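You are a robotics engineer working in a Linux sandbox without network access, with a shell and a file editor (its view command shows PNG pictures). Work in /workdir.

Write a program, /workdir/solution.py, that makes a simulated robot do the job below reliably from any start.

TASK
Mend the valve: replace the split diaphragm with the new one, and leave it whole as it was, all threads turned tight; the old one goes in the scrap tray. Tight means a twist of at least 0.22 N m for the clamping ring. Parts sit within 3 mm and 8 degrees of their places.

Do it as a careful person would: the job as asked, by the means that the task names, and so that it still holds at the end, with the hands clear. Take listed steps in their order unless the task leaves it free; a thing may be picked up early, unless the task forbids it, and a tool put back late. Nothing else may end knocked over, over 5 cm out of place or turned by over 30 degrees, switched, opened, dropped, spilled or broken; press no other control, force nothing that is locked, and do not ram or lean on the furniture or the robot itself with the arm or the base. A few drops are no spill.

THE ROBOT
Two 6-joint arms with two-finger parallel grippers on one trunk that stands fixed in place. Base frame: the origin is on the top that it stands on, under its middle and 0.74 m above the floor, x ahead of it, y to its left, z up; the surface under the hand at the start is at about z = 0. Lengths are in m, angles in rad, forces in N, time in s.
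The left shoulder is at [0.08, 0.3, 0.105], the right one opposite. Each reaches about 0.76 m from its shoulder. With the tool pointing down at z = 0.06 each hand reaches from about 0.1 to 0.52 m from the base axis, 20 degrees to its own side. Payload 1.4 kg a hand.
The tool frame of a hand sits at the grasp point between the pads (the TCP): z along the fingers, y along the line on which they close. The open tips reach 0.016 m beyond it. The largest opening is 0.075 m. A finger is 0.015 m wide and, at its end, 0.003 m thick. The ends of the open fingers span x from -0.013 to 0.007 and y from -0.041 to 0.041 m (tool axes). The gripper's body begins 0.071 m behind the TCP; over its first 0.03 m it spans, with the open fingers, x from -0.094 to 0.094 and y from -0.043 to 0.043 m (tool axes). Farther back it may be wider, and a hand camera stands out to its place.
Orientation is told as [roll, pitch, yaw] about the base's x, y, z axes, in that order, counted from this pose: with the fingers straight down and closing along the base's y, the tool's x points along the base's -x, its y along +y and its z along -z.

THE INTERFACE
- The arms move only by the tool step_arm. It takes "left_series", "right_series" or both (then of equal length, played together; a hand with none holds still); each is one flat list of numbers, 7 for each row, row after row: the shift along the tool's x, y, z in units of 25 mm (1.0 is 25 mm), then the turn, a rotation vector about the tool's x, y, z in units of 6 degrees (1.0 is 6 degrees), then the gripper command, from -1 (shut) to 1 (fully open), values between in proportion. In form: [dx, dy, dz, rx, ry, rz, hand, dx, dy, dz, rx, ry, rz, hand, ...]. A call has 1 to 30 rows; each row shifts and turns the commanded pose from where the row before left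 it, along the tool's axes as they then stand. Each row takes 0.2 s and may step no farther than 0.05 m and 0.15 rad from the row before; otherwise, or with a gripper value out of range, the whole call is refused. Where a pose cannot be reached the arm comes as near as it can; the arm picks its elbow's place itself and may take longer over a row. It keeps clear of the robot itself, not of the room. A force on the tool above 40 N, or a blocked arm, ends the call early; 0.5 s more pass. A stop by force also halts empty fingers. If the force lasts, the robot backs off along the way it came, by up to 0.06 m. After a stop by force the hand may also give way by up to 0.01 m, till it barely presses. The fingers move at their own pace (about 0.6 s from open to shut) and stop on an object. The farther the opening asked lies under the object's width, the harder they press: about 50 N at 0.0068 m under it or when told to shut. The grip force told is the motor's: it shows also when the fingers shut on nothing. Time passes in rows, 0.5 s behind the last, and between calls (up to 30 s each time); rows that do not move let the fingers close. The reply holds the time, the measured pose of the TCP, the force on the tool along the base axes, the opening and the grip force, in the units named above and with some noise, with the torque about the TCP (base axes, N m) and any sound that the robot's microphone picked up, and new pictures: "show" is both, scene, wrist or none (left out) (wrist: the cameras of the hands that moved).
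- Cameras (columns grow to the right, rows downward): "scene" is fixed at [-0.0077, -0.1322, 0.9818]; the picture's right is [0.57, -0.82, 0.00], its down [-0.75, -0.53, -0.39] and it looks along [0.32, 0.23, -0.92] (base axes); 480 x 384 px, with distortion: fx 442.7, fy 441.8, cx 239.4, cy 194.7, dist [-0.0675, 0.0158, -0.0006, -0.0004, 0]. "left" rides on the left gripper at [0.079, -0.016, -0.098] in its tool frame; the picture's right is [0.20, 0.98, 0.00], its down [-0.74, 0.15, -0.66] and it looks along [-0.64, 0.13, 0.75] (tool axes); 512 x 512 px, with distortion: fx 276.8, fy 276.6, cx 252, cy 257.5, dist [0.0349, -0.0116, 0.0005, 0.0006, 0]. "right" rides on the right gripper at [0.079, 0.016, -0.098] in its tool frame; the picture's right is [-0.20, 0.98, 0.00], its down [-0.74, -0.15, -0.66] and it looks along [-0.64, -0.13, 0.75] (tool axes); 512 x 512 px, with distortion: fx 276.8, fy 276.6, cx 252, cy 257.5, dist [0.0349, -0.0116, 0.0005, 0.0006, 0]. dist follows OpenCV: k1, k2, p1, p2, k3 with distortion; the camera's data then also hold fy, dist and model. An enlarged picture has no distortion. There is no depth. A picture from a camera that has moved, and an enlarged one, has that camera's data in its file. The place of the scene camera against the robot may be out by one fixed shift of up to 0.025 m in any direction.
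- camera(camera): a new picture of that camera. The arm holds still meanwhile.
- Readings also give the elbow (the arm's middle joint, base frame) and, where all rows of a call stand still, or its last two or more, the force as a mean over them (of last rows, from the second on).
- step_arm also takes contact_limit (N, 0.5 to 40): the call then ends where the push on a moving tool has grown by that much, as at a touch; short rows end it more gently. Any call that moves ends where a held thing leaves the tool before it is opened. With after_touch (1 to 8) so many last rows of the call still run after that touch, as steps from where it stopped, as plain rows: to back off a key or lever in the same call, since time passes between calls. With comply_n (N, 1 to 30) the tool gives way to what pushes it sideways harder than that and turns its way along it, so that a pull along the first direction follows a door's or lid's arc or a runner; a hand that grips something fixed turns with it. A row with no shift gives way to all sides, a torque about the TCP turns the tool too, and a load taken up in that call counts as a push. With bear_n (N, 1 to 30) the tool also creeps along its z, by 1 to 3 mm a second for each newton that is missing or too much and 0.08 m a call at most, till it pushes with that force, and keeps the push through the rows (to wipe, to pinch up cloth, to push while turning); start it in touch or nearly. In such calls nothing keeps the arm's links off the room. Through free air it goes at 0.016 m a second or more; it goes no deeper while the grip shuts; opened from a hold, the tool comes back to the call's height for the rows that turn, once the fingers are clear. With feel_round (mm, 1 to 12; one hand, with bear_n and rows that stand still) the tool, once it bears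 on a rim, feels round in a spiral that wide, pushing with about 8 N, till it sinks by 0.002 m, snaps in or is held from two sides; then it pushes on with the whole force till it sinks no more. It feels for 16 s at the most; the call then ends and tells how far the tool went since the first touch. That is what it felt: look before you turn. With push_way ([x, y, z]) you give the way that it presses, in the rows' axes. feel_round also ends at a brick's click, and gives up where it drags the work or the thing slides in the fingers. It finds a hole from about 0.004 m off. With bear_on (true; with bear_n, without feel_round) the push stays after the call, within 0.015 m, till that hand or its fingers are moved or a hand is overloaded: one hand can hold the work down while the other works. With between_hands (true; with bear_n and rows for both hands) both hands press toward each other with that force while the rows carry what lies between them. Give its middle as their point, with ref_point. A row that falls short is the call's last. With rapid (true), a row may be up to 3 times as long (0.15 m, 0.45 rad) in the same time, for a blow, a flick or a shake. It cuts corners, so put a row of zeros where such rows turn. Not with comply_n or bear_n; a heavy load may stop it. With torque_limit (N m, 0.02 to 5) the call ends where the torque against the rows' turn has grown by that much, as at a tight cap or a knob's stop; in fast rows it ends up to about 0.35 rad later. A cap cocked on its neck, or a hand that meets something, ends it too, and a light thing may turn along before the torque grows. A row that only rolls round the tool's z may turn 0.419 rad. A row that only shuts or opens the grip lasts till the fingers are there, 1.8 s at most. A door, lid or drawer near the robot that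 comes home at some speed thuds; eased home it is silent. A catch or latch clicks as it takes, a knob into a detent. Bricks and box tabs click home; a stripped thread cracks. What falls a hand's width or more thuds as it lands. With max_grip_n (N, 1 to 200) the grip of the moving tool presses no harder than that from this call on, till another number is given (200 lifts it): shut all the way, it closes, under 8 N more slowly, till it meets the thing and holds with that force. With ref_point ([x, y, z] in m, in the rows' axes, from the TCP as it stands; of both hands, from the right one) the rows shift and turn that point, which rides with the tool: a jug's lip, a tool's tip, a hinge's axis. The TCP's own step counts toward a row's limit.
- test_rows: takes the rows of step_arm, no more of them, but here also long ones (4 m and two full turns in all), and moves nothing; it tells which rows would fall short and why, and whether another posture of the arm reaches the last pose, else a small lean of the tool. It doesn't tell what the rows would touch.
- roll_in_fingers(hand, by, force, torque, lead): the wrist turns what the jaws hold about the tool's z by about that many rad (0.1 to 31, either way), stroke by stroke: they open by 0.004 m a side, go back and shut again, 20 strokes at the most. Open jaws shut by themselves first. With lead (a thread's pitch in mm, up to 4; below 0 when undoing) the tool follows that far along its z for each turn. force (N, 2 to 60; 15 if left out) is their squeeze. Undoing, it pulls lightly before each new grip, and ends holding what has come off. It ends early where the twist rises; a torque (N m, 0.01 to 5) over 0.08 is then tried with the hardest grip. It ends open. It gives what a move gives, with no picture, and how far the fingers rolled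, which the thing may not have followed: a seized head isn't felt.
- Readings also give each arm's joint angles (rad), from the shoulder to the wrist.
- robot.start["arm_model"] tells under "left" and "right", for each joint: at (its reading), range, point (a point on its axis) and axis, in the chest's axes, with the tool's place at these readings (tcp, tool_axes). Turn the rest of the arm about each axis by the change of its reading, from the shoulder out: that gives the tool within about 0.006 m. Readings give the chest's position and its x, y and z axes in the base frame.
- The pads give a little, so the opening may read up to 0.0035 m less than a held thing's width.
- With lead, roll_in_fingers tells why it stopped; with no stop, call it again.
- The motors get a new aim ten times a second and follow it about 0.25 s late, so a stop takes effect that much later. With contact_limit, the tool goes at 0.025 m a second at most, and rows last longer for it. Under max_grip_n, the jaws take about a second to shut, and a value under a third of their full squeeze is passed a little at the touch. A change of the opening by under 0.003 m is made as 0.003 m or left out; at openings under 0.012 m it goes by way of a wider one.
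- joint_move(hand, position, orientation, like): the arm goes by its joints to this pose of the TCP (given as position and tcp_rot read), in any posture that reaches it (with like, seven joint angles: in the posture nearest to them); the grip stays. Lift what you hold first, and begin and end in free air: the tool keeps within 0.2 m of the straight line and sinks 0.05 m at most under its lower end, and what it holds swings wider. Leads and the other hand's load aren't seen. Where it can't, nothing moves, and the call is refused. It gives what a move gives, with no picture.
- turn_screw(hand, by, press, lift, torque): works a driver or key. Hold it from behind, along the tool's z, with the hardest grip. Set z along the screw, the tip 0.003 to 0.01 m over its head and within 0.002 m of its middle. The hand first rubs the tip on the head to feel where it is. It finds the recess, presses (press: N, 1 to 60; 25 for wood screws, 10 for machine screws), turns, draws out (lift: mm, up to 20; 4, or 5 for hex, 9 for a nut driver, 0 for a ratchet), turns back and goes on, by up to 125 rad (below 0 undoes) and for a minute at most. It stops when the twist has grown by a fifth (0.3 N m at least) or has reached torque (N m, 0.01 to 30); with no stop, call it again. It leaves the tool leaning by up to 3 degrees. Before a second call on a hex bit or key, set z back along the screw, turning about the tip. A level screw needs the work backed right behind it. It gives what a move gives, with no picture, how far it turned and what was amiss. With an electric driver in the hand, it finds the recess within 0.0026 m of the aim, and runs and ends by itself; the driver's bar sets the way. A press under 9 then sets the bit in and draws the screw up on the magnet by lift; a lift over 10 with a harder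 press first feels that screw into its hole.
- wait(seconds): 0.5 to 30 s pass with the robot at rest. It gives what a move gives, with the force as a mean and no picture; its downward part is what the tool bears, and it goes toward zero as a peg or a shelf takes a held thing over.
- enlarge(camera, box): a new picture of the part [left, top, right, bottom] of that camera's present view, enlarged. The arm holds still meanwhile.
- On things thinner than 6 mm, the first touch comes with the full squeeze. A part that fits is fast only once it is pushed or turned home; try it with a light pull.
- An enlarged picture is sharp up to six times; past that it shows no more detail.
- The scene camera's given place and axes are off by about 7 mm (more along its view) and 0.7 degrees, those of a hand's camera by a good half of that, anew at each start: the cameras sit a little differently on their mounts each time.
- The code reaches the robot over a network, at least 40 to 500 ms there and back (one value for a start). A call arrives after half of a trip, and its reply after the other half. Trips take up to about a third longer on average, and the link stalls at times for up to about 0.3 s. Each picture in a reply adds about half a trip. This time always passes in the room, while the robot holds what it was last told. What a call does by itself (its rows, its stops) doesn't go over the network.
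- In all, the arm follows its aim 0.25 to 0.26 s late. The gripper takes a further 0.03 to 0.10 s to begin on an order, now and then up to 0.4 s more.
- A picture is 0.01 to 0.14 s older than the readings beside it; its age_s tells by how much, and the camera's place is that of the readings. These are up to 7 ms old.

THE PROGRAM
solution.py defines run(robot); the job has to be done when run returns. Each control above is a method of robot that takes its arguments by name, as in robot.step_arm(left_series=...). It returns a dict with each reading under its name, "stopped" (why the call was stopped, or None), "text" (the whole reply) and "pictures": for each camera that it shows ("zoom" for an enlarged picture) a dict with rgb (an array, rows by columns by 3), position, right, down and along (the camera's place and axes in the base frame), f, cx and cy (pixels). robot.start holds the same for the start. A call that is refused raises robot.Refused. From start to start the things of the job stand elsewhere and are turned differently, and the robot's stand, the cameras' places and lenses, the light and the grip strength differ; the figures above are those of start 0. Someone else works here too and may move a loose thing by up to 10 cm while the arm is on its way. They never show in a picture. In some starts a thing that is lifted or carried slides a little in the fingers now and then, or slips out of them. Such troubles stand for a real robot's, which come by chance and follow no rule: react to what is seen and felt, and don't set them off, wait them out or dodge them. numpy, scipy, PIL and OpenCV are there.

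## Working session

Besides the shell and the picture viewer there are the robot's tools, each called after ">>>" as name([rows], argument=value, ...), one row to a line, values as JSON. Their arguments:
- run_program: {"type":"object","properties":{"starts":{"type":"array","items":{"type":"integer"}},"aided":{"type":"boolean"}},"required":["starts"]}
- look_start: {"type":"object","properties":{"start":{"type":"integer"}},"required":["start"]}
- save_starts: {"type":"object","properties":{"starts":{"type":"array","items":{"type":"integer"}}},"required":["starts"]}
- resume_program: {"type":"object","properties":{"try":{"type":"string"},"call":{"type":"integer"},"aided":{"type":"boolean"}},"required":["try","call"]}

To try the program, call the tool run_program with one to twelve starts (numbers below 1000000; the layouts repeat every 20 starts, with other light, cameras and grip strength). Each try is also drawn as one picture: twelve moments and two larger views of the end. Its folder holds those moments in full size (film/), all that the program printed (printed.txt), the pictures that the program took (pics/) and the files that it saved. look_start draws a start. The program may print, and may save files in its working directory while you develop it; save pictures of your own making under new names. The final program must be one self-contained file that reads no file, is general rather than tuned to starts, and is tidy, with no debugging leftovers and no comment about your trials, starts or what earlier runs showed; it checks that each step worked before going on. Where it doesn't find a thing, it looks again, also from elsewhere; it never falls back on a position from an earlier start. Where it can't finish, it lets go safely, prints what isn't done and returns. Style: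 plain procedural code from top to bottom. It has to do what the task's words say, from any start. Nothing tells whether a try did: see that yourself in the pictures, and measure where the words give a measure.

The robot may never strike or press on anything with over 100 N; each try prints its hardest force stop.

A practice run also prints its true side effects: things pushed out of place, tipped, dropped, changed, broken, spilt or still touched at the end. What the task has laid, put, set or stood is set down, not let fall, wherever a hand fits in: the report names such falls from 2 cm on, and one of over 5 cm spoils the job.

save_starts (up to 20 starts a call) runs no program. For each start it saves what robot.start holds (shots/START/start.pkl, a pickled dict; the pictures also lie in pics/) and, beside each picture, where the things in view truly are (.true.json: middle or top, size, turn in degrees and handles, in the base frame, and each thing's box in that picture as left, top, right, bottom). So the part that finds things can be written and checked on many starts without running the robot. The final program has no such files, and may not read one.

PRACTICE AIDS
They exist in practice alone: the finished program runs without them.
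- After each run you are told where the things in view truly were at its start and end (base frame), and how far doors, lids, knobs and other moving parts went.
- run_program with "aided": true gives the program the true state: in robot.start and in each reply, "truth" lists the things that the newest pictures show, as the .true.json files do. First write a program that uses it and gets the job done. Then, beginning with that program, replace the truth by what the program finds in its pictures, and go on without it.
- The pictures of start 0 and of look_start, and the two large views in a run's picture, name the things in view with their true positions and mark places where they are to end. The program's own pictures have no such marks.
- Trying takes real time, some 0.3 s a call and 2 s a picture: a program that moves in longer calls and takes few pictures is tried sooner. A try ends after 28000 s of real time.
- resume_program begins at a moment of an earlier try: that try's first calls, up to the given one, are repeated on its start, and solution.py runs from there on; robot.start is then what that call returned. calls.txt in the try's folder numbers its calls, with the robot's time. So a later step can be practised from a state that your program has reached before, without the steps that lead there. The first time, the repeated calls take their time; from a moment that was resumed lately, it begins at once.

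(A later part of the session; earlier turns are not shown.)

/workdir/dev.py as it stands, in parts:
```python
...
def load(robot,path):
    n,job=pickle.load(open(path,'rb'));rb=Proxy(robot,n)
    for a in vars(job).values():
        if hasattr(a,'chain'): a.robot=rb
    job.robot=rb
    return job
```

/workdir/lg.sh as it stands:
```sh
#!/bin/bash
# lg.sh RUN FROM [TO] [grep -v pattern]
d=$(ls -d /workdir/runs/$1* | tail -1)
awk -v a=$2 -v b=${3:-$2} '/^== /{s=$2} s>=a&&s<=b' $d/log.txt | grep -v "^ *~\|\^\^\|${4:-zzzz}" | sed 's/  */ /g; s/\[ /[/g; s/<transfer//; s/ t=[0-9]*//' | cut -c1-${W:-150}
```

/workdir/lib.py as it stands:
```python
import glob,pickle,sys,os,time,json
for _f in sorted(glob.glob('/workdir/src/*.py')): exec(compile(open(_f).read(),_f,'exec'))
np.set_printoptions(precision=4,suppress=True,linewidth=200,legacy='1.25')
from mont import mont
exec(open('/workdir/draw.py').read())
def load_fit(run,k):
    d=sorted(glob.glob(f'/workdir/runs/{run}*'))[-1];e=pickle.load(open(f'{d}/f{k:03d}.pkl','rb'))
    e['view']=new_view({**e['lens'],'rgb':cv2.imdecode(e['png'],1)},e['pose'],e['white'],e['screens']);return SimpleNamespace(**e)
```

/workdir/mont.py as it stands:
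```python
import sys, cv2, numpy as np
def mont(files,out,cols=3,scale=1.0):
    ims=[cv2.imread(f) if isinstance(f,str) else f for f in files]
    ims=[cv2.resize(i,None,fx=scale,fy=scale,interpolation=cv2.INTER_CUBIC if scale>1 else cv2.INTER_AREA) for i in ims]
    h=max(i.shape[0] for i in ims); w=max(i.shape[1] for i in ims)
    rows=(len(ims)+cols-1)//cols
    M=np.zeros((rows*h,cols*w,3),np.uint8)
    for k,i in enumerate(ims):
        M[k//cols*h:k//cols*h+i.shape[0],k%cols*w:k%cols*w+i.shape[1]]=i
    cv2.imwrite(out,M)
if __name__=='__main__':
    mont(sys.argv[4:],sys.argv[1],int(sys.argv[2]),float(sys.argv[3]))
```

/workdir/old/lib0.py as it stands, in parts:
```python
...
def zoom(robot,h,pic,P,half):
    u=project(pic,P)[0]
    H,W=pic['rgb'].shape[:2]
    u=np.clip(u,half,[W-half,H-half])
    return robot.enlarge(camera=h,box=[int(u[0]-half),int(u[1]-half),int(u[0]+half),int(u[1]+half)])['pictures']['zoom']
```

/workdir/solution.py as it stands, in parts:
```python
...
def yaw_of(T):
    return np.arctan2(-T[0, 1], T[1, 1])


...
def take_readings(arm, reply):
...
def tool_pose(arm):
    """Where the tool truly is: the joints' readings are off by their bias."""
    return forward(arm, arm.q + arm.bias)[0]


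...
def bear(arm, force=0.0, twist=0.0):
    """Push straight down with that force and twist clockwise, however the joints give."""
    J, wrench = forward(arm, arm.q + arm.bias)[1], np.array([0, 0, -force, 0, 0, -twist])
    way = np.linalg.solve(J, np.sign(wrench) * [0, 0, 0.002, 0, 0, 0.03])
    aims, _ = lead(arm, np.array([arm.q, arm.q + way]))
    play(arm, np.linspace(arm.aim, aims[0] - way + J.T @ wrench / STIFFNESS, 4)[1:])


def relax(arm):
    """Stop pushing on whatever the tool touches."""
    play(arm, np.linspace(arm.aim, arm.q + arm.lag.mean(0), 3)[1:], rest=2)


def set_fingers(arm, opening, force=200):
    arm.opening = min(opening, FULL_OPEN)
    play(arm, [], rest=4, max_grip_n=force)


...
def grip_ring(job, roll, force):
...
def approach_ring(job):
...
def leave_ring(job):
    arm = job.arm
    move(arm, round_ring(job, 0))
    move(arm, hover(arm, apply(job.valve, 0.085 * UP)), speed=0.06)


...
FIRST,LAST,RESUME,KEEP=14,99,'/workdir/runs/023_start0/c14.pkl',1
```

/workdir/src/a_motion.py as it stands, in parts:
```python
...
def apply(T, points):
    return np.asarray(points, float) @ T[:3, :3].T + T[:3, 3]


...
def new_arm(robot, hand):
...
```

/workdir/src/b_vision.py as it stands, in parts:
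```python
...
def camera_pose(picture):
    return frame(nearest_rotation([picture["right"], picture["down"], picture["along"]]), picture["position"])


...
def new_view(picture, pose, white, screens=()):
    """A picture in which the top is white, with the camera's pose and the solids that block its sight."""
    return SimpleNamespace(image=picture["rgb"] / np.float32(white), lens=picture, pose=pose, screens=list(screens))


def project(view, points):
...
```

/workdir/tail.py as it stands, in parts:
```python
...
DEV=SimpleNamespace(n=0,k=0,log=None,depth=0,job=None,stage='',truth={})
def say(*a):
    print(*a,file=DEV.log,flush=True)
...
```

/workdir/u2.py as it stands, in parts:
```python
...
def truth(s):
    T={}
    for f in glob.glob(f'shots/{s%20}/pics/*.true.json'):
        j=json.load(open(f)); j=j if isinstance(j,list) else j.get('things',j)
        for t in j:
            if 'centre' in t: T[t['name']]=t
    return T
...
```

```bash
cd /workdir && ls runs/024_start0 | head -50 | tr '\n' ' ' && W=190 ./lg.sh 024 14 15 "move " 
```

```text
c14.pkl c15.pkl c16.pkl c17.pkl calls.txt end.pkl f054.jpg f054.pkl f055.jpg f055.pkl f056.jpg f056.pkl f057.jpg f057.pkl f058.jpg f058.pkl f059.jpg f059.pkl f060.jpg f060.pkl f061.jpg f061.pkl f062.jpg f062.pkl f063.jpg f063.pkl f064.jpg f064.pkl f065.jpg f065.pkl f066.jpg f066.pkl f067.jpg f067.pkl f068.jpg f068.pkl f069.jpg f069.pkl f070.jpg f070.pkl f071.jpg f071.pkl f072.jpg f072.pkl f073.jpg f073.pkl f074.jpg f074.pkl f075.jpg f075.pkl == 14 ring on call 308 real 0
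 fit 54 n=311 measure_part<take share=0.75 at=[319.8 334.3 4.2] tilt=0.011 off=[0.1 1.4 -0.1 3. -3.4 -0.1]
 fit 55 n=314 measure_part<take share=0.02 at=[330.3 323.6 4.4] tilt=0.011 off=[10.5 -10.7 0.2 0. -0. -0. ]
 fit 56 n=317 hunt share=0.88 at=[303.2 270.1 1.9] tilt=0.002 off=[123.4 75.7 1.9 -0.6 -1.4 0. ]
 fit 57 n=319 measure_part<take share=0.72 at=[302.6 268.7 3.8] tilt=0.004 off=[-0.5 -1.3 1.9 4.5 -0.2 -0. ]
 fit 58 n=322 measure_part<take share=0.87 at=[302.2 267.6 4.1] tilt=0.008 off=[-0.5 -1.2 0.2 3.8 0.5 -0. ]
 descend take [] -0.9 n=324 tip=[302.1 267.2 15.1] F=[-0.16, 0.13, 0.83] Tz=0.02 w=66.5 pull=[4 20 5 -5 10 -5]
 set_fingers take [0] n=325 tip=[302. 267.3 15.1] F=[0.06, 0.43, 3.48] Tz=0.01 w=49.0 pull=[5 19 6 -6 10 -5]
 fit 59 n=327 measure_held<take share=0.92 at=[299.7 267.9 51.8] tilt=0.019 off=[0. 0.3 -3.1 8.4 -1.4 -0.1]
 fit 60 n=330 measure_held<put_on share=0.84 at=[211.3 60.3 119.7] tilt=0.002 off=[-0. 0.1 -2.9 0.1 -0.4 -0. ]
 fit 61 n=331 measure_valve<put_on share=1.00 at=[209.8 59.9 -0.2] tilt=0.003 off=[-2.5 -0.7 -0.2 -0.1 3.3 -4.6]
 descend put_on [] 6.1 n=346 tip=[212.2 60.5 45.1] F=[-0.39, -0.15, 6.57] Tz=0.0 w=49.0 pull=[-7 19 19 -25 -10 -4]
 relax let_go<put_on [] n=347 tip=[211.9 60.2 45.6] F=[-0.51, 0.54, -0.48] Tz=-0.03 w=49.0 pull=[-3 1 -11 4 0 7]
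 set_fingers let_go<put_on [0.065] n=348 tip=[211.6 60.1 45.4] F=[0.08, 0.23, -0.28] Tz=-0.03 w=65.0 pull=[-4 1 -12 5 0 6]
 fit 62 n=350 measure_valve<put_on share=0.99 at=[212.6 60.3 0.5] tilt=0.003 off=[0.2 -0.3 0.5 -1.4 -2.3 3.3]
 fit 63 n=351 measure_part<put_on share=0.70 at=[212.3 60.9 45.3] tilt=0.006 off=[-0.1 0.3 -0.3 -4.3 -4.2 0. ]
== 15 tighten call 351 real 32
 fit 64 n=354 measure_valve<approach_ring share=1.00 at=[213.3 61.1 -0.1] tilt=0.003 off=[1. 0.5 -0.1 1.1 -2.6 -2.1]
 fit 65 n=356 measure_valve<approach_ring share=1.00 at=[211.8 60. -0.6] tilt=0.002 off=[-0.5 -0.6 -0.6 0.9 -1.5 -0.5]
 descend approach_ring<tighten_ring [] 0.6 n=360 tip=[212. 60.9 52.6] F=[-0.23, 0.42, 0.97] Tz=0.04 w=61.9 pull=[-2 11 6 -10 9 -10]
 set_fingers grip_ring<tighten_ring [0, 15] n=363 tip=[211.3 60.5 51.6] F=[0.62, -1.32, 0.64] Tz=-0.02 w=49.8 pull=[-6 -12 7 -11 10 15]
 twist 0.100 roll=-1.209 n=365 tip=[213.2 61. 52.1] F=[0.41, -2.24, 3.47] Tz=0.1 w=49.8 pull=[5 -2 15 -14 4 -13]
 relax tighten_ring [] n=366 tip=[213.3 61.2 52.2] F=[0.91, -1.36, 0.5] Tz=0.01 w=49.8 pull=[0 -2 -5 -1 1 4]
 set_fingers tighten_ring [0.063] n=367 tip=[213.4 61.3 52.2] F=[0.45, -0.9, -0.06] Tz=-0.02 w=62.7 pull=[0 -2 -5 -1 1 4]
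 set_fingers grip_ring<tighten_ring [0, 15] n=373 tip=[211.2 60.5 51.7] F=[0.11, -0.55, 1.82] Tz=-0.03 w=49.8 pull=[-5 12 5 -7 9 -9]
 twist 0.060 roll=-1.197 n=375 tip=[213.1 61. 52.2] F=[0.16, -0.97, 2.93] Tz=0.06 w=49.8 pull=[3 -9 19 -21 1 -24]
 relax tighten_ring [] n=376 tip=[213.1 61.2 52.3] F=[0.12, -0.21, -0.13] Tz=0.05 w=49.8 pull=[0 2 -8 1 0 2]
 set_fingers tighten_ring [0.063] n=377 tip=[213. 61.2 52.3] F=[0.39, -0.13, -0.26] Tz=-0.01 w=62.7 pull=[0 2 -8 1 0 2]
 set_fingers grip_ring<tighten_ring [0, 15] n=380 tip=[211.6 60.5 52.5] F=[1.41, -1.46, 0.27] Tz=-0.05 w=49.4 pull=[-4 -9 2 -6 -6 12]
 twist 0.090 roll=-1.201 n=382 tip=[212.7 60.7 52.6] F=[0.45, -1.7, 3.04] Tz=0.09 w=49.4 pull=[2 -2 12 -14 7 -20]
 relax tighten_ring [] n=383 tip=[212.4 60.8 52.7] F=[0.96, -0.78, 0.02] Tz=0.04 w=49.4 pull=[0 2 -8 1 1 2]
 set_fingers tighten_ring [0.063] n=384 tip=[212.2 60.8 52.7] F=[0.6, -0.57, 0.1] Tz=-0.04 w=63.5 pull=[1 2 -7 0 3 3]
 set_fingers grip_ring<tighten_ring [0, 15] n=388 tip=[211.3 60.5 50.8] F=[0.61, -1.44, 0.55] Tz=-0.04 w=49.4 pull=[-7 -7 5 -7 -7 7]
 twist 0.080 roll=-1.203 n=390 tip=[212.5 60.9 50.8] F=[2.39, -1.94, 3.08] Tz=0.08 w=49.4 pull=[4 -4 16 -19 -6 -17]
 relax tighten_ring [] n=391 tip=[212.7 61.1 50.9] F=[1.55, -1.12, 0.26] Tz=-0.01 w=49.4 pull=[1 1 -5 -1 0 3]
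 set_fingers tighten_ring [0.063] n=392 tip=[212.7 61.1 50.9] F=[0.69, -0.49, 0.15] Tz=0.01 w=63.5 pull=[1 1 -5 -1 0 3]
 set_fingers grip_ring<tighten_ring [0, 15] n=395 tip=[211. 60.4 52.1] F=[0.46, -1.35, 0.2] Tz=-0.07 w=49.8 pull=[-7 -8 4 -8 0 10]
 twist 0.050 roll=-1.199 n=397 tip=[213.3 61.1 52.7] F=[-0.01, -1.38, 2.64] Tz=0.05 w=49.8 pull=[5 -3 16 -17 2 -19]
 relax tighten_ring [] n=398 tip=[213.4 61.3 52.8] F=[0.07, 0.09, -0.11] Tz=0.05 w=49.8 pull=[0 1 -6 0 0 3]
 set_fingers tighten_ring [0.063] n=399 tip=[213.6 61.3 52.8] F=[0.44, -0.29, -0.11] Tz=-0.01 w=62.7 pull=[1 1 -6 0 0 2]
 set_fingers grip_ring<tighten_ring [0, 15] n=402 tip=[211.9 60.7 54. ] F=[0.78, -1.19, 0.4] Tz=-0.08 w=49.0 pull=[-3 -5 8 -11 -5 13]
 twist 0.040 roll=-1.201 n=404 tip=[212.7 60.7 54.1] F=[0.41, -1.94, 2.93] Tz=0.04 w=49.0 pull=[2 -2 15 -15 7 -22]
 relax tighten_ring [] n=405 tip=[212.5 60.8 54.1] F=[1.22, -0.92, 0.61] Tz=0.01 w=49.0 pull=[0 1 -3 -3 3 5]
 set_fingers tighten_ring [0.063] n=406 tip=[212.7 60.9 54.1] F=[0.47, -0.61, -0.07] Tz=-0.01 w=63.1 pull=[1 1 -3 -3 3 4]
 set_fingers grip_ring<tighten_ring [0, 15] n=409 tip=[211.6 60.5 51.9] F=[0.37, -1.73, 0.12] Tz=-0.08 w=49.0 pull=[-6 -9 9 -10 8 13]
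 twist 0.210 roll=-1.187 n=411 tip=[214.2 62.1 50.6] F=[0.78, -1.56, 1.71] Tz=0.21 w=49.8 pull=[10 -4 15 -14 5 -34]
 relax tighten_ring [] n=412 tip=[214.1 62.4 50.7] F=[1.14, -0.3, 0.01] Tz=0.02 w=49.8 pull=[0 2 -5 -2 0 2]
 set_fingers tighten_ring [0.063] n=413 tip=[214.3 62.4 50.7] F=[0.15, -0.6, -0.21] Tz=-0.02 w=62.7 pull=[1 2 -4 -2 0 3]
 set_fingers grip_ring<tighten_ring [0, 200] n=416 tip=[211.7 60.4 52.9] F=[1.35, -3.18, 1.26] Tz=-0.07 w=49.0 pull=[-5 -10 14 -16 -6 15]
 bear tighten_ring [] n=417 tip=[209.9 60.4 52.7] F=[-0.53, -0.94, -2.37] Tz=0.3 w=49.0 pull=[6 14 -20 7 -6 -52]
 twist 0.300 roll=1.283 n=417 tip=[209.9 60.4 52.7] F=[-0.53, -0.94, -2.37] Tz=0.3 w=49.0 pull=[6 14 -20 7 -6 -52]
 bear tighten_ring [] n=418 tip=[209.8 60.4 52.7] F=[-0.21, 0.68, 0.06] Tz=0.29 w=49.0 pull=[12 14 -20 6 -5 -51]
 twist 0.290 roll=1.277 n=418 tip=[209.8 60.4 52.7] F=[-0.21, 0.68, 0.06] Tz=0.29 w=49.0 pull=[12 14 -20 6 -5 -51]
 bear tighten_ring [] n=419 tip=[209.7 60.5 52.7] F=[-0.77, 0.39, -0.09] Tz=0.39 w=49.0 pull=[12 15 -20 6 -5 -52]
 twist 0.390 roll=1.273 n=419 tip=[209.7 60.5 52.7] F=[-0.77, 0.39, -0.09] Tz=0.39 w=49.0 pull=[12 15 -20 6 -5 -52]
 bear tighten_ring [] n=420 tip=[209.7 60.5 52.7] F=[-0.77, 0.89, -0.44] Tz=0.38 w=49.0 pull=[13 14 -20 6 -3 -53]
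 twist 0.380 roll=1.269 n=420 tip=[209.7 60.5 52.7] F=[-0.77, 0.89, -0.44] Tz=0.38 w=49.0 pull=[13 14 -20 6 -3 -53]
 bear tighten_ring [] n=421 tip=[209.9 60.6 52.7] F=[-0.67, -0.36, -1.54] Tz=0.36 w=49.0 pull=[12 15 -20 11 -5 -53]
 twist 0.360 roll=1.266 n=421 tip=[209.9 60.6 52.7] F=[-0.67, -0.36, -1.54] Tz=0.36 w=49.0 pull=[12 15 -20 11 -5 -53]
 bear tighten_ring [] n=422 tip=[209.8 60.5 52.7] F=[-1.09, -0.12, -0.02] Tz=0.43 w=49.0 pull=[13 14 -19 6 -3 -51]
 twist 0.430 roll=1.260 n=422 tip=[209.8 60.5 52.7] F=[-1.09, -0.12, -0.02] Tz=0.43 w=49.0 pull=[13 14 -19 6 -3 -51]
 bear tighten_ring [] n=423 tip=[209.8 60.5 52.7] F=[-0.26, -0.62, -0.94] Tz=0.41 w=49.0 pull=[12 15 -20 11 -3 -54]
 twist 0.410 roll=1.257 n=423 tip=[209.8 60.5 52.7] F=[-0.26, -0.62, -0.94] Tz=0.41 w=49.0 pull=[12 15 -20 11 -3 -54]
 bear tighten_ring [] n=424 tip=[209.8 60.5 52.7] F=[-0.15, -0.42, -0.94] Tz=0.34 w=49.0 pull=[13 16 -22 13 -2 -53]
 twist 0.340 roll=1.253 n=424 tip=[209.8 60.5 52.7] F=[-0.15, -0.42, -0.94] Tz=0.34 w=49.0 pull=[13 16 -22 13 -2 -53]
 bear tighten_ring [] n=425 tip=[209.7 60.5 52.7] F=[0.03, -0.29, -0.25] Tz=0.43 w=49.0 pull=[12 14 -20 11 -2 -51]
 twist 0.430 roll=1.248 n=425 tip=[209.7 60.5 52.7] F=[0.03, -0.29, -0.25] Tz=0.43 w=49.0 pull=[12 14 -20 11 -2 -51]
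 bear tighten_ring [] n=426 tip=[209.7 60.5 52.7] F=[-0.14, -0.21, -0.92] Tz=0.36 w=49.0 pull=[12 15 -20 11 -2 -55]
 twist 0.360 roll=1.246 n=426 tip=[209.7 60.5 52.7] F=[-0.14, -0.21, -0.92] Tz=0.36 w=49.0 pull=[12 15 -20 11 -2 -55]
 bear tighten_ring [] n=427 tip=[209.7 60.5 52.8] F=[0.1, -0.3, -0.67] Tz=0.33 w=49.0 pull=[12 15 -20 10 -2 -53]
 twist 0.330 roll=1.242 n=427 tip=[209.7 60.5 52.8] F=[0.1, -0.3, -0.67] Tz=0.33 w=49.0 pull=[12 15 -20 10 -2 -53]
 bear tighten_ring [] n=428 tip=[209.8 60.5 52.7] F=[-1.1, 0.45, -1.68] Tz=0.42 w=49.0 pull=[12 14 -20 11 -2 -53]
 twist 0.420 roll=1.239 n=428 tip=[209.8 60.5 52.7] F=[-1.1, 0.45, -1.68] Tz=0.42 w=49.0 pull=[12 14 -20 11 -2 -53]
 bear tighten_ring [] n=429 tip=[209.8 60.5 52.7] F=[-0.66, 0.09, -0.77] Tz=0.35 w=49.0 pull=[12 15 -20 11 -2 -54]
 twist 0.350 roll=1.236 n=429 tip=[209.8 60.5 52.7] F=[-0.66, 0.09, -0.77] Tz=0.35 w=49.0 pull=[12 15 -20 11 -2 -54]
 bear tighten_ring [] n=430 tip=[209.8 60.6 52.7] F=[-0.53, 0.14, -1.24] Tz=0.35 w=49.0 pull=[12 15 -20 11 -2 -53]
 twist 0.350 roll=1.232 n=430 tip=[209.8 60.6 52.7] F=[-0.53, 0.14, -1.24] Tz=0.35 w=49.0 pull=[12 15 -20 11 -2 -53]
 bear tighten_ring [] n=431 tip=[209.8 60.5 52.8] F=[0.08, 0.58, -1.13] Tz=0.39 w=49.0 pull=[12 16 -22 12 -1 -52]
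 twist 0.390 roll=1.227 n=431 tip=[209.8 60.5 52.8] F=[0.08, 0.58, -1.13] Tz=0.39 w=49.0 pull=[12 16 -22 12 -1 -52]
 bear tighten_ring [] n=432 tip=[209.8 60.5 52.8] F=[-0.15, 0.12, -1.27] Tz=0.37 w=49.0 pull=[12 15 -20 11 -1 -54]
 twist 0.370 roll=1.224 n=432 tip=[209.8 60.5 52.8] F=[-0.15, 0.12, -1.27] Tz=0.37 w=49.0 pull=[12 15 -20 11 -1 -54]
 bear tighten_ring [] n=433 tip=[209.8 60.5 52.8] F=[-0.57, 1.18, -1.88] Tz=0.46 w=49.0 pull=[12 15 -20 11 -1 -53]
 twist 0.460 roll=1.221 n=433 tip=[209.8 60.5 52.8] F=[-0.57, 1.18, -1.88] Tz=0.46 w=49.0 pull=[12 15 -20 11 -1 -53]
 relax tighten_ring [] n=434 tip=[210.7 60.8 52.8] F=[-0.46, 0.36, 0.15] Tz=0.05 w=49.0 pull=[3 3 -4 -1 -1 2]
 set_fingers tighten_ring [0.063] n=435 tip=[210.5 61.2 52.9] F=[-0.2, -0.12, -0.48] Tz=0.02 w=63.1 pull=[3 3 -4 -3 0 2]
```

```bash
cd /workdir && W=190 ./lg.sh 024 16 17 "move take\|move travel\|move settle" 
```

```text
== 16 coil on call 437 real 146
 fit 66 n=440 measure_part<take share=0.71 at=[363.7 259.7 2.4] tilt=0.013 off=[0.7 2.2 -0.3 1.3 3.4 2.5]
 fit 67 n=443 measure_part<take share=0.79 at=[363. 259.2 2.2] tilt=0.017 off=[-0.7 -0.5 -0.3 3.3 -0.1 -6.4]
 move descend<take err=[-0.8 0.3 0.3] n=445 tip=[362.2 259.1 45.7] F=[0.0, -0.41, 0.94] Tz=0.05 w=55.1 pull=[-1 21 14 -20 -9 -9]
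 move descend<take err=[-0.3 0. -1.4] n=446 tip=[362.7 258.9 32.4] F=[0.04, -0.51, 1.16] Tz=0.0 w=55.1 pull=[-1 19 10 -12 -8 14]
 move descend<take err=[-0.8 -0.3 0.2] n=447 tip=[362.2 258.5 21.4] F=[-0.19, -0.39, 0.8] Tz=0.01 w=55.1 pull=[-1 22 12 -17 -4 10]
 descend take [] 0.2 n=447 tip=[362.2 258.5 21.4] F=[-0.19, -0.39, 0.8] Tz=0.01 w=55.1 pull=[-1 22 12 -17 -4 10]
 set_fingers take [0] n=449 tip=[362.7 259. 21.6] F=[-1.84, -0.46, -0.07] Tz=0.04 w=37.2 pull=[0 21 -18 5 11 -5]
 fit 68 n=451 measure_held<take share=0.77 at=[360.2 259.8 40.9] tilt=0.029 off=[-0.8 0.2 -2. -9.3 12.6 17.9]
 fit 69 n=454 measure_held<put_on share=0.78 at=[210.7 60.8 119.7] tilt=0.005 off=[0.1 -0.1 -3. -1.4 -1.2 -0.6]
 fit 70 n=455 measure_valve<put_on share=1.00 at=[211.4 59.9 0.2] tilt=0.003 off=[-1. -0.8 0.2 -1.4 -2.3 -2.1]
 move put_on err=[-0. -0.7 -2.6] n=456 tip=[212.3 59.9 107.4] F=[1.47, -0.96, -0.28] Tz=0.01 w=37.2 pull=[11 -8 6 -11 17 16]
 move descend<put_on err=[-0.6 0.5 -0.2] n=460 tip=[211.8 61.1 103.2] F=[0.98, -1.17, -0.28] Tz=-0.01 w=37.2 pull=[4 -6 10 -18 7 -8]
 move descend<put_on err=[-0.5 0.6 -1.2] n=461 tip=[211.8 61.2 96. ] F=[0.85, -1.76, -0.26] Tz=-0.03 w=37.2 pull=[5 -7 8 -16 10 11]
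 move descend<put_on err=[-0.4 0.8 -0.2] n=462 tip=[211.9 61.4 89.8] F=[0.84, -1.66, -0.6] Tz=-0.01 w=37.2 pull=[5 -6 10 -18 7 -5]
 move descend<put_on err=[-0.3 0.4 0.7] n=463 tip=[212. 61. 84.6] F=[0.83, -1.6, -0.39] Tz=0.02 w=37.2 pull=[4 -6 12 -20 9 14]
 move descend<put_on err=[-0.7 0.1 0.6] n=464 tip=[211.6 60.7 79.2] F=[1.1, -1.19, -0.57] Tz=0.0 w=37.2 pull=[3 -6 11 -18 9 13]
 move descend<put_on err=[-0.2 1. 0.1] n=465 tip=[212.1 61.6 73.3] F=[0.57, -1.37, -0.6] Tz=0.0 w=37.2 pull=[-2 -6 7 -15 -6 11]
 move descend<put_on err=[-0.3 0.6 1. ] n=466 tip=[212. 61.2 68.3] F=[0.19, -0.48, -0.27] Tz=0.0 w=37.2 pull=[-3 18 9 -17 -8 7]
 move descend<put_on err=[-0.2 0.5 2. ] n=467 tip=[212.2 61.1 64.3] F=[0.14, -0.27, -0.32] Tz=0.03 w=37.2 pull=[-2 20 11 -19 -4 -10]
 move descend<put_on err=[-0.2 0.4 2.5] n=468 tip=[212.1 61. 60.8] F=[0.19, -0.29, -0.23] Tz=-0.03 w=37.2 pull=[-1 21 11 -20 -3 11]
 move descend<put_on err=[-0.4 0.6 4.3] n=469 tip=[211.9 61.2 59.1] F=[0.05, -0.94, 5.19] Tz=0.04 w=37.2 pull=[-1 23 16 -27 -4 -10]
 descend put_on [] 0.1 n=469 tip=[211.9 61.2 59.1] F=[0.05, -0.94, 5.19] Tz=0.04 w=37.2 pull=[-1 23 16 -27 -4 -10]
 relax let_go<put_on [] n=470 tip=[210.9 60.7 59.2] F=[0.09, 0.14, -0.95] Tz=0.03 w=37.2 pull=[-1 3 -10 -3 1 0]
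 set_fingers let_go<put_on [0.0534] n=471 tip=[210.9 60.6 59.4] F=[0.1, 0.13, -0.68] Tz=-0.01 w=53.2 pull=[-2 3 -9 -4 0 -1]
 move let_go<put_on err=[0.3 0.5 2.8] n=472 tip=[211. 61. 119.7] F=[0.06, 0.29, -0.82] Tz=-0.03 w=53.2 pull=[1 -5 -21 1 2 2]
 fit 71 n=473 measure_valve<put_on share=1.00 at=[211.4 60.5 -0. ] tilt=0.002 off=[-1. -0.1 -0. -0.1 2.4 -1.2]
 fit 72 n=474 measure_part<put_on share=0.84 at=[212.2 61.4 59.6] tilt=0.006 off=[-0.2 0.8 0.4 5.8 -1.9 -1.8]
== 17 cap on call 474 real 172
 fit 73 n=477 measure_part<take share=0.78 at=[247.8 287.4 3.3] tilt=0.001 off=[0.9 2.1 -1. -0.7 -0.5 -0. ]
 fit 74 n=480 measure_part<take share=0.87 at=[247.1 285.4 3.8] tilt=0.001 off=[-0.8 -1.9 0.5 -0. -0.4 0. ]
 move descend<take err=[-0.1 -1.4 0.6] n=482 tip=[246.9 284.1 25.4] F=[-0.12, 0.56, 0.88] Tz=-0.01 w=42.9 pull=[12 19 14 -22 7 13]
 move descend<take err=[0.4 -1.1 1.8] n=483 tip=[247.4 284.3 15.6] F=[0.08, -0.22, 0.85] Tz=0.02 w=42.9 pull=[10 17 20 -28 5 -3]
 descend take [] 1.8 n=483 tip=[247.4 284.3 15.6] F=[0.08, -0.22, 0.85] Tz=0.02 w=42.9 pull=[10 17 20 -28 5 -3]
 set_fingers take [0] n=485 tip=[247.7 285.1 14.9] F=[0.77, -0.46, 3.07] Tz=0.02 w=25.1 pull=[5 11 18 -24 6 0]
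 fit 75 n=487 measure_held<take share=1.00 at=[248.9 285.5 44.4] tilt=0.032 off=[0.7 0.2 -3.3 2. -21.4 0.1]
 fit 76 n=490 measure_held<put_on share=1.00 at=[210.3 59.7 123.5] tilt=0.025 off=[0.2 -0.3 -3.4 -11.9 -9.7 0.2]
 fit 77 n=491 measure_valve<put_on share=1.00 at=[210.5 60.3 -0.3] tilt=0.003 off=[-1.9 -0.3 -0.3 2.2 1.5 -3.6]
 move put_on err=[-1.1 -2.5 0.9] n=492 tip=[211.2 58.1 110.9] F=[0.35, 0.24, 0.92] Tz=-0.04 w=25.1 pull=[11 22 19 -20 14 17]
 move descend<put_on err=[-0.4 0.4 0.4] n=497 tip=[212. 61. 104.9] F=[0.23, -0.22, 0.29] Tz=0.06 w=25.1 pull=[1 16 18 -21 0 -4]
 move descend<put_on err=[-0.8 0.3 1. ] n=498 tip=[211.6 60.9 99.9] F=[0.36, -0.38, 0.75] Tz=0.01 w=25.1 pull=[3 17 19 -22 5 -3]
 move descend<put_on err=[-0.6 0.1 4.2] n=499 tip=[211.8 60.7 98.1] F=[0.85, -0.66, 5.76] Tz=-0.02 w=25.1 pull=[0 24 32 -35 0 -2]
 descend put_on [] 1.1 n=499 tip=[211.8 60.7 98.1] F=[0.85, -0.66, 5.76] Tz=-0.02 w=25.1 pull=[0 24 32 -35 0 -2]
 [500 step_arm] {'heard': 'snap'}
 bear put_on [10] n=500 tip=[211.7 60.4 96.7] F=[0.79, -0.34, 12.93] Tz=-0.01 w=24.7 pull=[3 48 43 -43 5 0]
 bear put_on [16] n=501 tip=[211.7 60.4 96.3] F=[1.39, -0.59, 20.0] Tz=-0.03 w=24.7 pull=[3 71 60 -62 4 1]
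 bear put_on [22] n=502 tip=[211.3 60.9 95.4] F=[0.56, 0.51, 24.94] Tz=-0.06 w=24.7 pull=[3 91 74 -78 5 0]
 bear put_on [28] n=503 tip=[210.4 61.9 91.4] F=[1.34, -0.19, 29.28] Tz=0.03 w=24.7 pull=[3 103 86 -91 5 1]
 bear put_on [33] n=504 tip=[210.4 61.8 90.5] F=[0.21, -0.15, 34.28] Tz=-0.1 w=24.7 pull=[4 124 107 -116 5 1]
 relax let_go<put_on [] n=505 tip=[211.8 60.7 96.2] F=[0.37, 0.46, 5.92] Tz=0.02 w=24.7 pull=[9 21 9 -12 8 8]
 set_fingers let_go<put_on [0.0411] n=506 tip=[211.7 60.7 96.2] F=[0.11, 0.56, 0.61] Tz=-0.02 w=40.7 pull=[9 21 9 -12 8 7]
 move let_go<put_on err=[1.1 -0.9 0.6] n=507 tip=[212.5 59.8 132.6] F=[-0.64, 1.79, -1.35] Tz=0.02 w=40.7 pull=[11 19 -11 0 10 11]
 fit 78 n=508 measure_valve<put_on share=1.00 at=[212.8 60.4 0.3] tilt=0.002 off=[0.5 -0.2 0.3 -0.8 -1.6 -0.9]
 fit 79 n=509 measure_part<put_on share=0.82 at=[211.8 61.3 97.7] tilt=0.001 off=[-0.5 0.7 0.7 -0.7 0.3 -0. ]
end call 509
```

View /workdir/runs/024_start0/film.png

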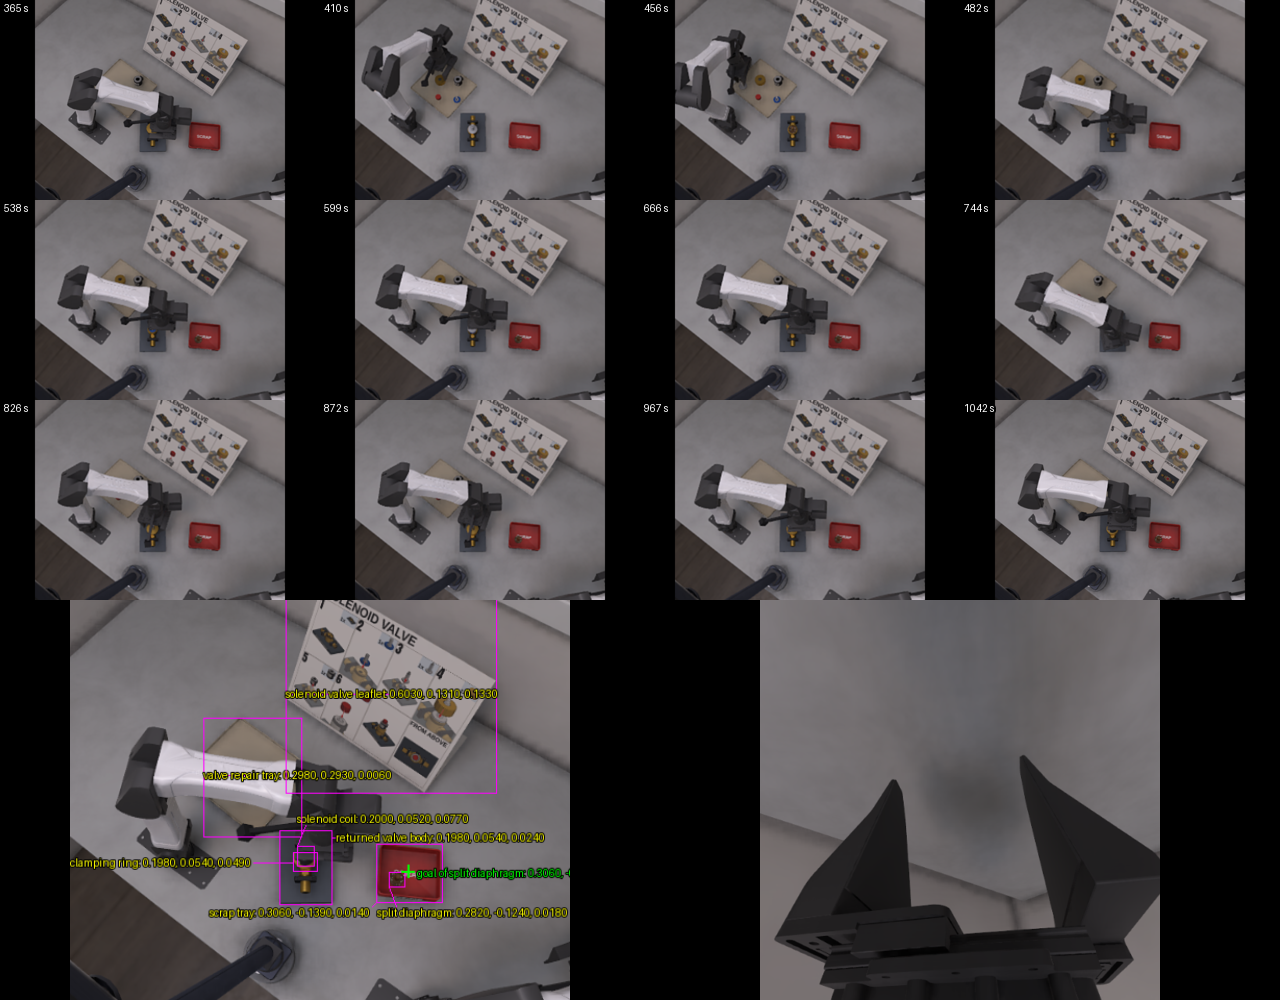

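```bash
cd /workdir && ls v | tr '\n' ' '; ls runs/002*/pics | head -30 | tr '\n' ' '; grep -h "^== " runs/02[0-4]*/log.txt; cat runs/024_start0/calls.txt | tail -3 | cut -c1-300
```

```text
a.png b.png c.png 000_left.json 000_left.png 000_right.json 000_right.png 000_scene.json 000_scene.png 001_zoom.json 001_zoom.png 002_zoom.json 002_zoom.png 003_zoom.json 003_zoom.png 004_zoom.json 004_zoom.png 005_zoom.json 005_zoom.png 006_zoom.json 006_zoom.png 007_zoom.json 007_zoom.png == 0 make room call 0 real 0
== 1 calibrate call 1 real 1
== 2 find the valve call 3 real 2
== 3 coil call 18 real 16
== 4 survey call 21 real 18
== 5 find the new diaphragm call 29 real 25
== 6 cap off call 31 real 28
== 7 coil off call 55 real 44
== 8 unscrew call 81 real 62
== 8 unscrew call 81 real 0
== 8 unscrew call 81 real 0
== 9 ring off call 164 real 107
== 9 ring off call 164 real 0
== 10 tube off call 189 real 18
== 11 old call 216 real 35
== 12 new call 243 real 50
== 13 tube on call 274 real 66
== 14 ring on call 308 real 88
== 14 ring on call 308 real 0
== 15 tighten call 351 real 32
== 16 coil on call 437 real 146
== 17 cap on call 474 real 172
507 1041.0 s step_arm
508 1041.2 s enlarge
509 1041.6 s enlarge
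```

```bash
cd /workdir && python -c "
from mont import mont
import glob
mont(sorted(glob.glob('runs/002*/pics/*zoom.png'))[:6],'v/a.png',3,0.9)"; python -c "
import cv2;print(cv2.imread('/workdir/v/a.png').shape)"
```

```text
(692, 1296, 3)
```

View /workdir/v/a.png

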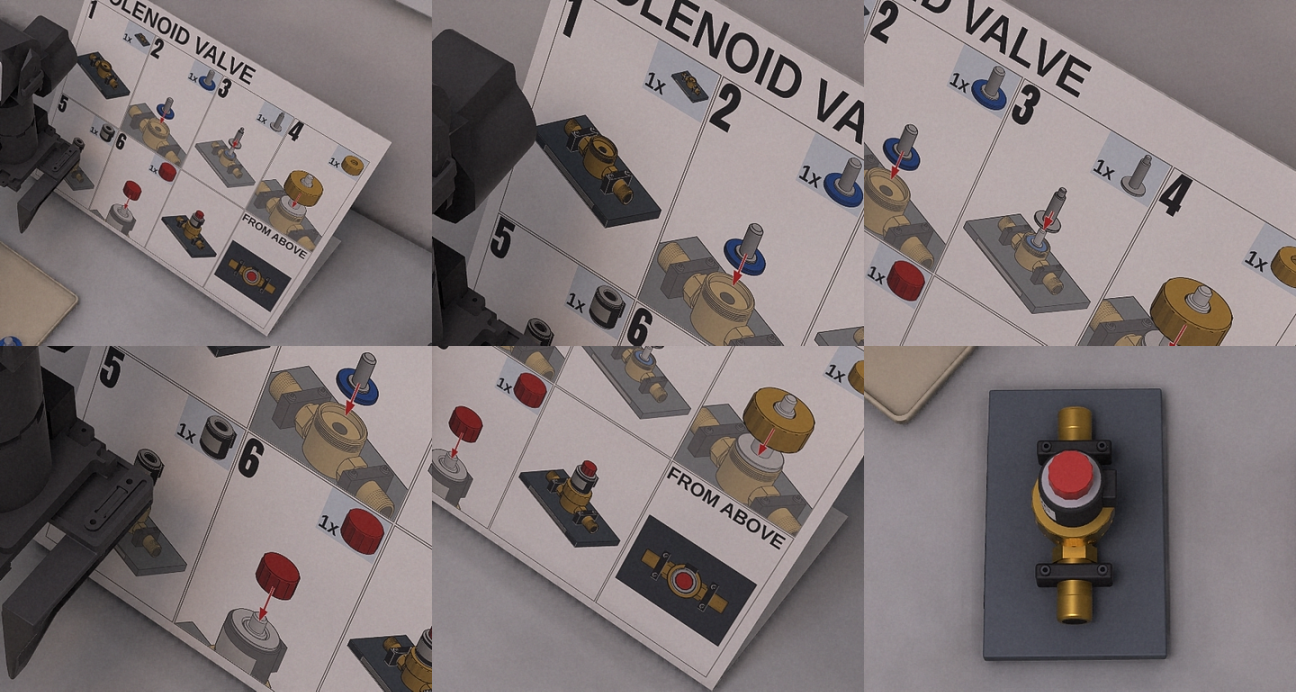

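```bash
cd /workdir && cat > exp.sh <<'EOF'
#!/bin/bash
# exp.sh RUN STEP file : run an experiment function exp(job) from a checkpoint
cd /workdir
d=$(ls -d runs/$1* | tail -1); grep "^== $2 " $d/log.txt
(cat src/*.py tail.py $3; echo "steps=lambda job:[('exp',exp)]"; echo "FIRST,LAST,RESUME,KEEP=0,0,'/workdir/$d/c$2.pkl',1") > solution.py
python -m py_compile solution.py
EOF
chmod +x exp.sh; cat > x1.py <<'EOF'
def ramp(job,sign,tws):
    arm=job.arm
    grip_ring(job,sign*1.0,200)
    for tw in tws:
        bear(arm,twist=sign*tw)
        ts=[]
        for _ in range(8):
            r=arm.robot.wait(seconds=0.5);ts.append(r['left_wrist_torque'][2]);take_readings(arm,r)
        t=DEV.truth.get('clamping ring',{})
        say('RAMP',tw,'mean %.3f sd %.3f'%(np.mean(ts),np.std(ts)),'yaw %.4f'%yaw_of(tool_pose(arm)),'pull %.4f'%(arm.aim-arm.q)[5], r.get('heard'))
    relax(arm);set_fingers(arm,0.063)
def exp(job):
    approach_ring(job)
    ramp(job,-1,np.arange(0.05,0.7,0.05))
    leave_ring(job)
EOF
./exp.sh 024 16 x1.py
```

```text
== 16 coil on call 437 real 146
```

>>> resume_program(try="024_start0", call=437, aided=true)

```text
start 0: the program ran to its end; ended at 1102 s after 132 calls; force stops 0; side effects: none; picture: runs/025_start0/film.png
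truly, at the start (base frame, m): returned valve body middle [0.198, 0.054, 0.024], turned -145.0 degrees; new diaphragm middle [0.281, 0.202, 0.019], turned 41.0 degrees; solenoid coil middle [0.2, 0.051, 0.077], turned -145.0 degrees; clamping ring middle [0.198, 0.054, 0.049], turned -145.0 degrees; coil cap middle [0.198, 0.054, 0.104], turned -145.0 degrees; scrap tray top [0.306, -0.139, 0.004], turned -61.0 degrees; valve repair tray middle [0.298, 0.293, 0.006], turned -94.0 degrees; scrap tray middle [0.306, -0.139, 0.014], turned -61.0 degrees; solenoid valve leaflet middle [0.603, 0.131, 0.133], turned -94.0 degrees
truly, at the end (base frame, m): returned valve body middle [0.198, 0.054, 0.024], turned -145.0 degrees; core tube middle [0.198, 0.054, 0.077], turned -141.0 degrees; solenoid coil middle [0.358, 0.249, 0.024], turned -100.0 degrees; clamping ring middle [0.198, 0.054, 0.049], turned -90.0 degrees; split diaphragm middle [0.282, -0.124, 0.018], turned -147.0 degrees; scrap tray top [0.306, -0.139, 0.004], turned -61.0 degrees; scrap tray middle [0.306, -0.139, 0.014], turned -61.0 degrees; valve repair tray middle [0.298, 0.293, 0.006], turned -94.0 degrees; solenoid valve leaflet middle [0.603, 0.131, 0.133], turned -94.0 degrees
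calls 569 real 139
```

```bash
cd /workdir && grep RAMP runs/025*/log.txt; ./exp.sh 020 8 x1.py
```

```text
RAMP 0.05 mean -0.104 sd 0.019 yaw -2.0010 pull 0.0136 None
RAMP 0.1 mean -0.159 sd 0.015 yaw -1.9929 pull 0.0180 None
RAMP 0.15000000000000002 mean -0.143 sd 0.027 yaw -1.9839 pull 0.0218 None
RAMP 0.2 mean -0.199 sd 0.028 yaw -1.9738 pull 0.0253 None
RAMP 0.25 mean -0.241 sd 0.051 yaw -1.9577 pull 0.0233 None
RAMP 0.3 mean -0.247 sd 0.028 yaw -1.9395 pull 0.0269 None
RAMP 0.35000000000000003 mean -0.221 sd 0.020 yaw -1.9224 pull 0.0338 None
RAMP 0.4 mean -0.261 sd 0.020 yaw -1.9004 pull 0.0354 None
RAMP 0.45 mean -0.219 sd 0.028 yaw -1.8753 pull 0.0367 None
RAMP 0.5 mean -0.213 sd 0.012 yaw -1.8383 pull 0.0318 None
RAMP 0.55 mean -0.164 sd 0.017 yaw -1.7883 pull 0.0260 None
RAMP 0.6000000000000001 mean -0.062 sd 0.028 yaw -1.7253 pull 0.0185 None
RAMP 0.6500000000000001 mean -0.060 sd 0.022 yaw -1.6534 pull 0.0154 None
== 8 unscrew call 81 real 62
```

>>> resume_program(try="020_start0", call=81, aided=true)

```text
start 0: the program ran to its end; ended at 339 s after 133 calls; force stops 0; side effects: none; picture: runs/026_start0/film.png
truly, at the start (base frame, m): returned valve body middle [0.198, 0.054, 0.024], turned -145.0 degrees; new diaphragm middle [0.281, 0.202, 0.019], turned 41.0 degrees; solenoid coil middle [0.2, 0.051, 0.077], turned -145.0 degrees; clamping ring middle [0.198, 0.054, 0.049], turned -145.0 degrees; coil cap middle [0.198, 0.054, 0.104], turned -145.0 degrees; scrap tray top [0.306, -0.139, 0.004], turned -61.0 degrees; valve repair tray middle [0.298, 0.293, 0.006], turned -94.0 degrees; scrap tray middle [0.306, -0.139, 0.014], turned -61.0 degrees; solenoid valve leaflet middle [0.603, 0.131, 0.133], turned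 -94.0 degrees
truly, at the end (base frame, m): returned valve body middle [0.198, 0.054, 0.024], turned -145.0 degrees; new diaphragm middle [0.281, 0.202, 0.019], turned 41.0 degrees; core tube middle [0.198, 0.054, 0.077], turned -145.0 degrees; solenoid coil middle [0.358, 0.249, 0.024], turned -100.0 degrees; clamping ring middle [0.198, 0.054, 0.049], turned -119.0 degrees; scrap tray top [0.306, -0.139, 0.004], turned -61.0 degrees; scrap tray middle [0.306, -0.139, 0.014], turned -61.0 degrees; valve repair tray middle [0.298, 0.293, 0.006], turned -94.0 degrees; solenoid valve leaflet middle [0.603, 0.131, 0.133], turned -94.0 degrees
calls 214 real 104
```

```bash
cd /workdir && grep RAMP runs/026*/log.txt
```

```text
RAMP 0.05 mean -0.092 sd 0.022 yaw -1.9959 pull 0.0119 None
RAMP 0.1 mean -0.115 sd 0.015 yaw -1.9869 pull 0.0111 None
RAMP 0.15000000000000002 mean -0.126 sd 0.032 yaw -1.9799 pull 0.0183 None
RAMP 0.2 mean -0.154 sd 0.023 yaw -1.9679 pull 0.0184 None
RAMP 0.25 mean -0.141 sd 0.019 yaw -1.9509 pull 0.0194 None
RAMP 0.3 mean -0.133 sd 0.015 yaw -1.9328 pull 0.0233 None
RAMP 0.35000000000000003 mean -0.087 sd 0.014 yaw -1.8978 pull 0.0135 None
RAMP 0.4 mean -0.046 sd 0.023 yaw -1.8538 pull 0.0108 None
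RAMP 0.45 mean -0.056 sd 0.012 yaw -1.8038 pull 0.0105 None
RAMP 0.5 mean -0.050 sd 0.013 yaw -1.7528 pull 0.0157 None
RAMP 0.55 mean -0.066 sd 0.019 yaw -1.6897 pull 0.0076 None
RAMP 0.6000000000000001 mean -0.055 sd 0.017 yaw -1.6216 pull 0.0094 None
RAMP 0.6500000000000001 mean -0.044 sd 0.015 yaw -1.5545 pull 0.0158 None
```

```bash
cd /workdir && cat > /tmp/h.py <<'EOF'
import sys;sys.path.insert(0,'/workdir')
from lib import *
ims=[]
for s in (0,3):
    st=pickle.load(open(f'/workdir/shots/{s}/start.pkl','rb'))
    rb=SimpleNamespace(start=st)
    for hand in ('left','right'):
        arm=new_arm(rb,hand);T=tool_pose(arm);p=st['pictures']['scene']
        v=new_view(p,camera_pose(p),[128]*3)
        k=4;im=cv2.resize(np.uint8(255*(p['rgb'][...,::-1]/255)**.55),None,fx=k,fy=k,interpolation=cv2.INTER_CUBIC)
        uv=lambda P:np.int32((project(v,apply(T,P))+.5)*k)
        for z in (-.071,-.101):
            cv2.polylines(im,[uv([[.094,.043,z],[.094,-.043,z],[-.094,-.043,z],[-.094,.043,z]])],True,(0,255,0),1)
        cv2.polylines(im,[uv([[0,-.041,.016],[0,.041,.016]])],False,(0,0,255),2)
        cv2.circle(im,tuple(uv([[.079,-.016 if hand=='left' else .016,-.098]])[0]),5,(255,0,0),-1)
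        c=uv([[0,0,-.07]])[0];im=cv2.copyMakeBorder(im,300,300,300,300,0)[c[1]:c[1]+600,c[0]:c[0]+600]
        if im.shape[:2]==(600,600): ims.append(im)
cv2.imwrite('/workdir/v/a.png',np.hstack(ims[:2]))
print(st['arm_model']['left'])
EOF
python /tmp/h.py
```

```text
{'at': [0.00995, 0.43197, 0.0, 1.32767, 1.38509, 1.55963, 0.01309], 'range': [[-2.58309, 3.01942], [-1.53589, 2.05949], [0.0, 0.0], [0.03491, 3.05433], [-1.53589, 1.53589], [0.03491, 3.10669], [-2.05949, 2.05949]], 'point': [[0.06, 0.3, -0.0409], [0.08, 0.2998, 0.0], [0.08, 0.2998, 0.0], [0.1905, 0.2987, 0.2398], [0.4424, 0.2962, 0.2527], [0.4817, 0.2958, 0.1786], [0.4421, 0.2958, 0.1434]], 'axis': [[0.0, 0.0, -1.0], [0.0099, 1.0, 0.0], [0.0, 0.0, 0.0], [0.0099, 1.0, 0.0], [0.0099, 1.0, 0.0], [0.9999, -0.0099, -0.0032], [0.0033, 0.0112, 0.9999]], 'slides': [False, False, False, False, False, False, False], 'tcp': [0.3976, 0.2942, 0.0126], 'tool_axes': [[-1.0, -0.0032, 0.0033], [-0.0033, 0.9999, -0.0112], [-0.0033, -0.0112, -0.9999]]}
```

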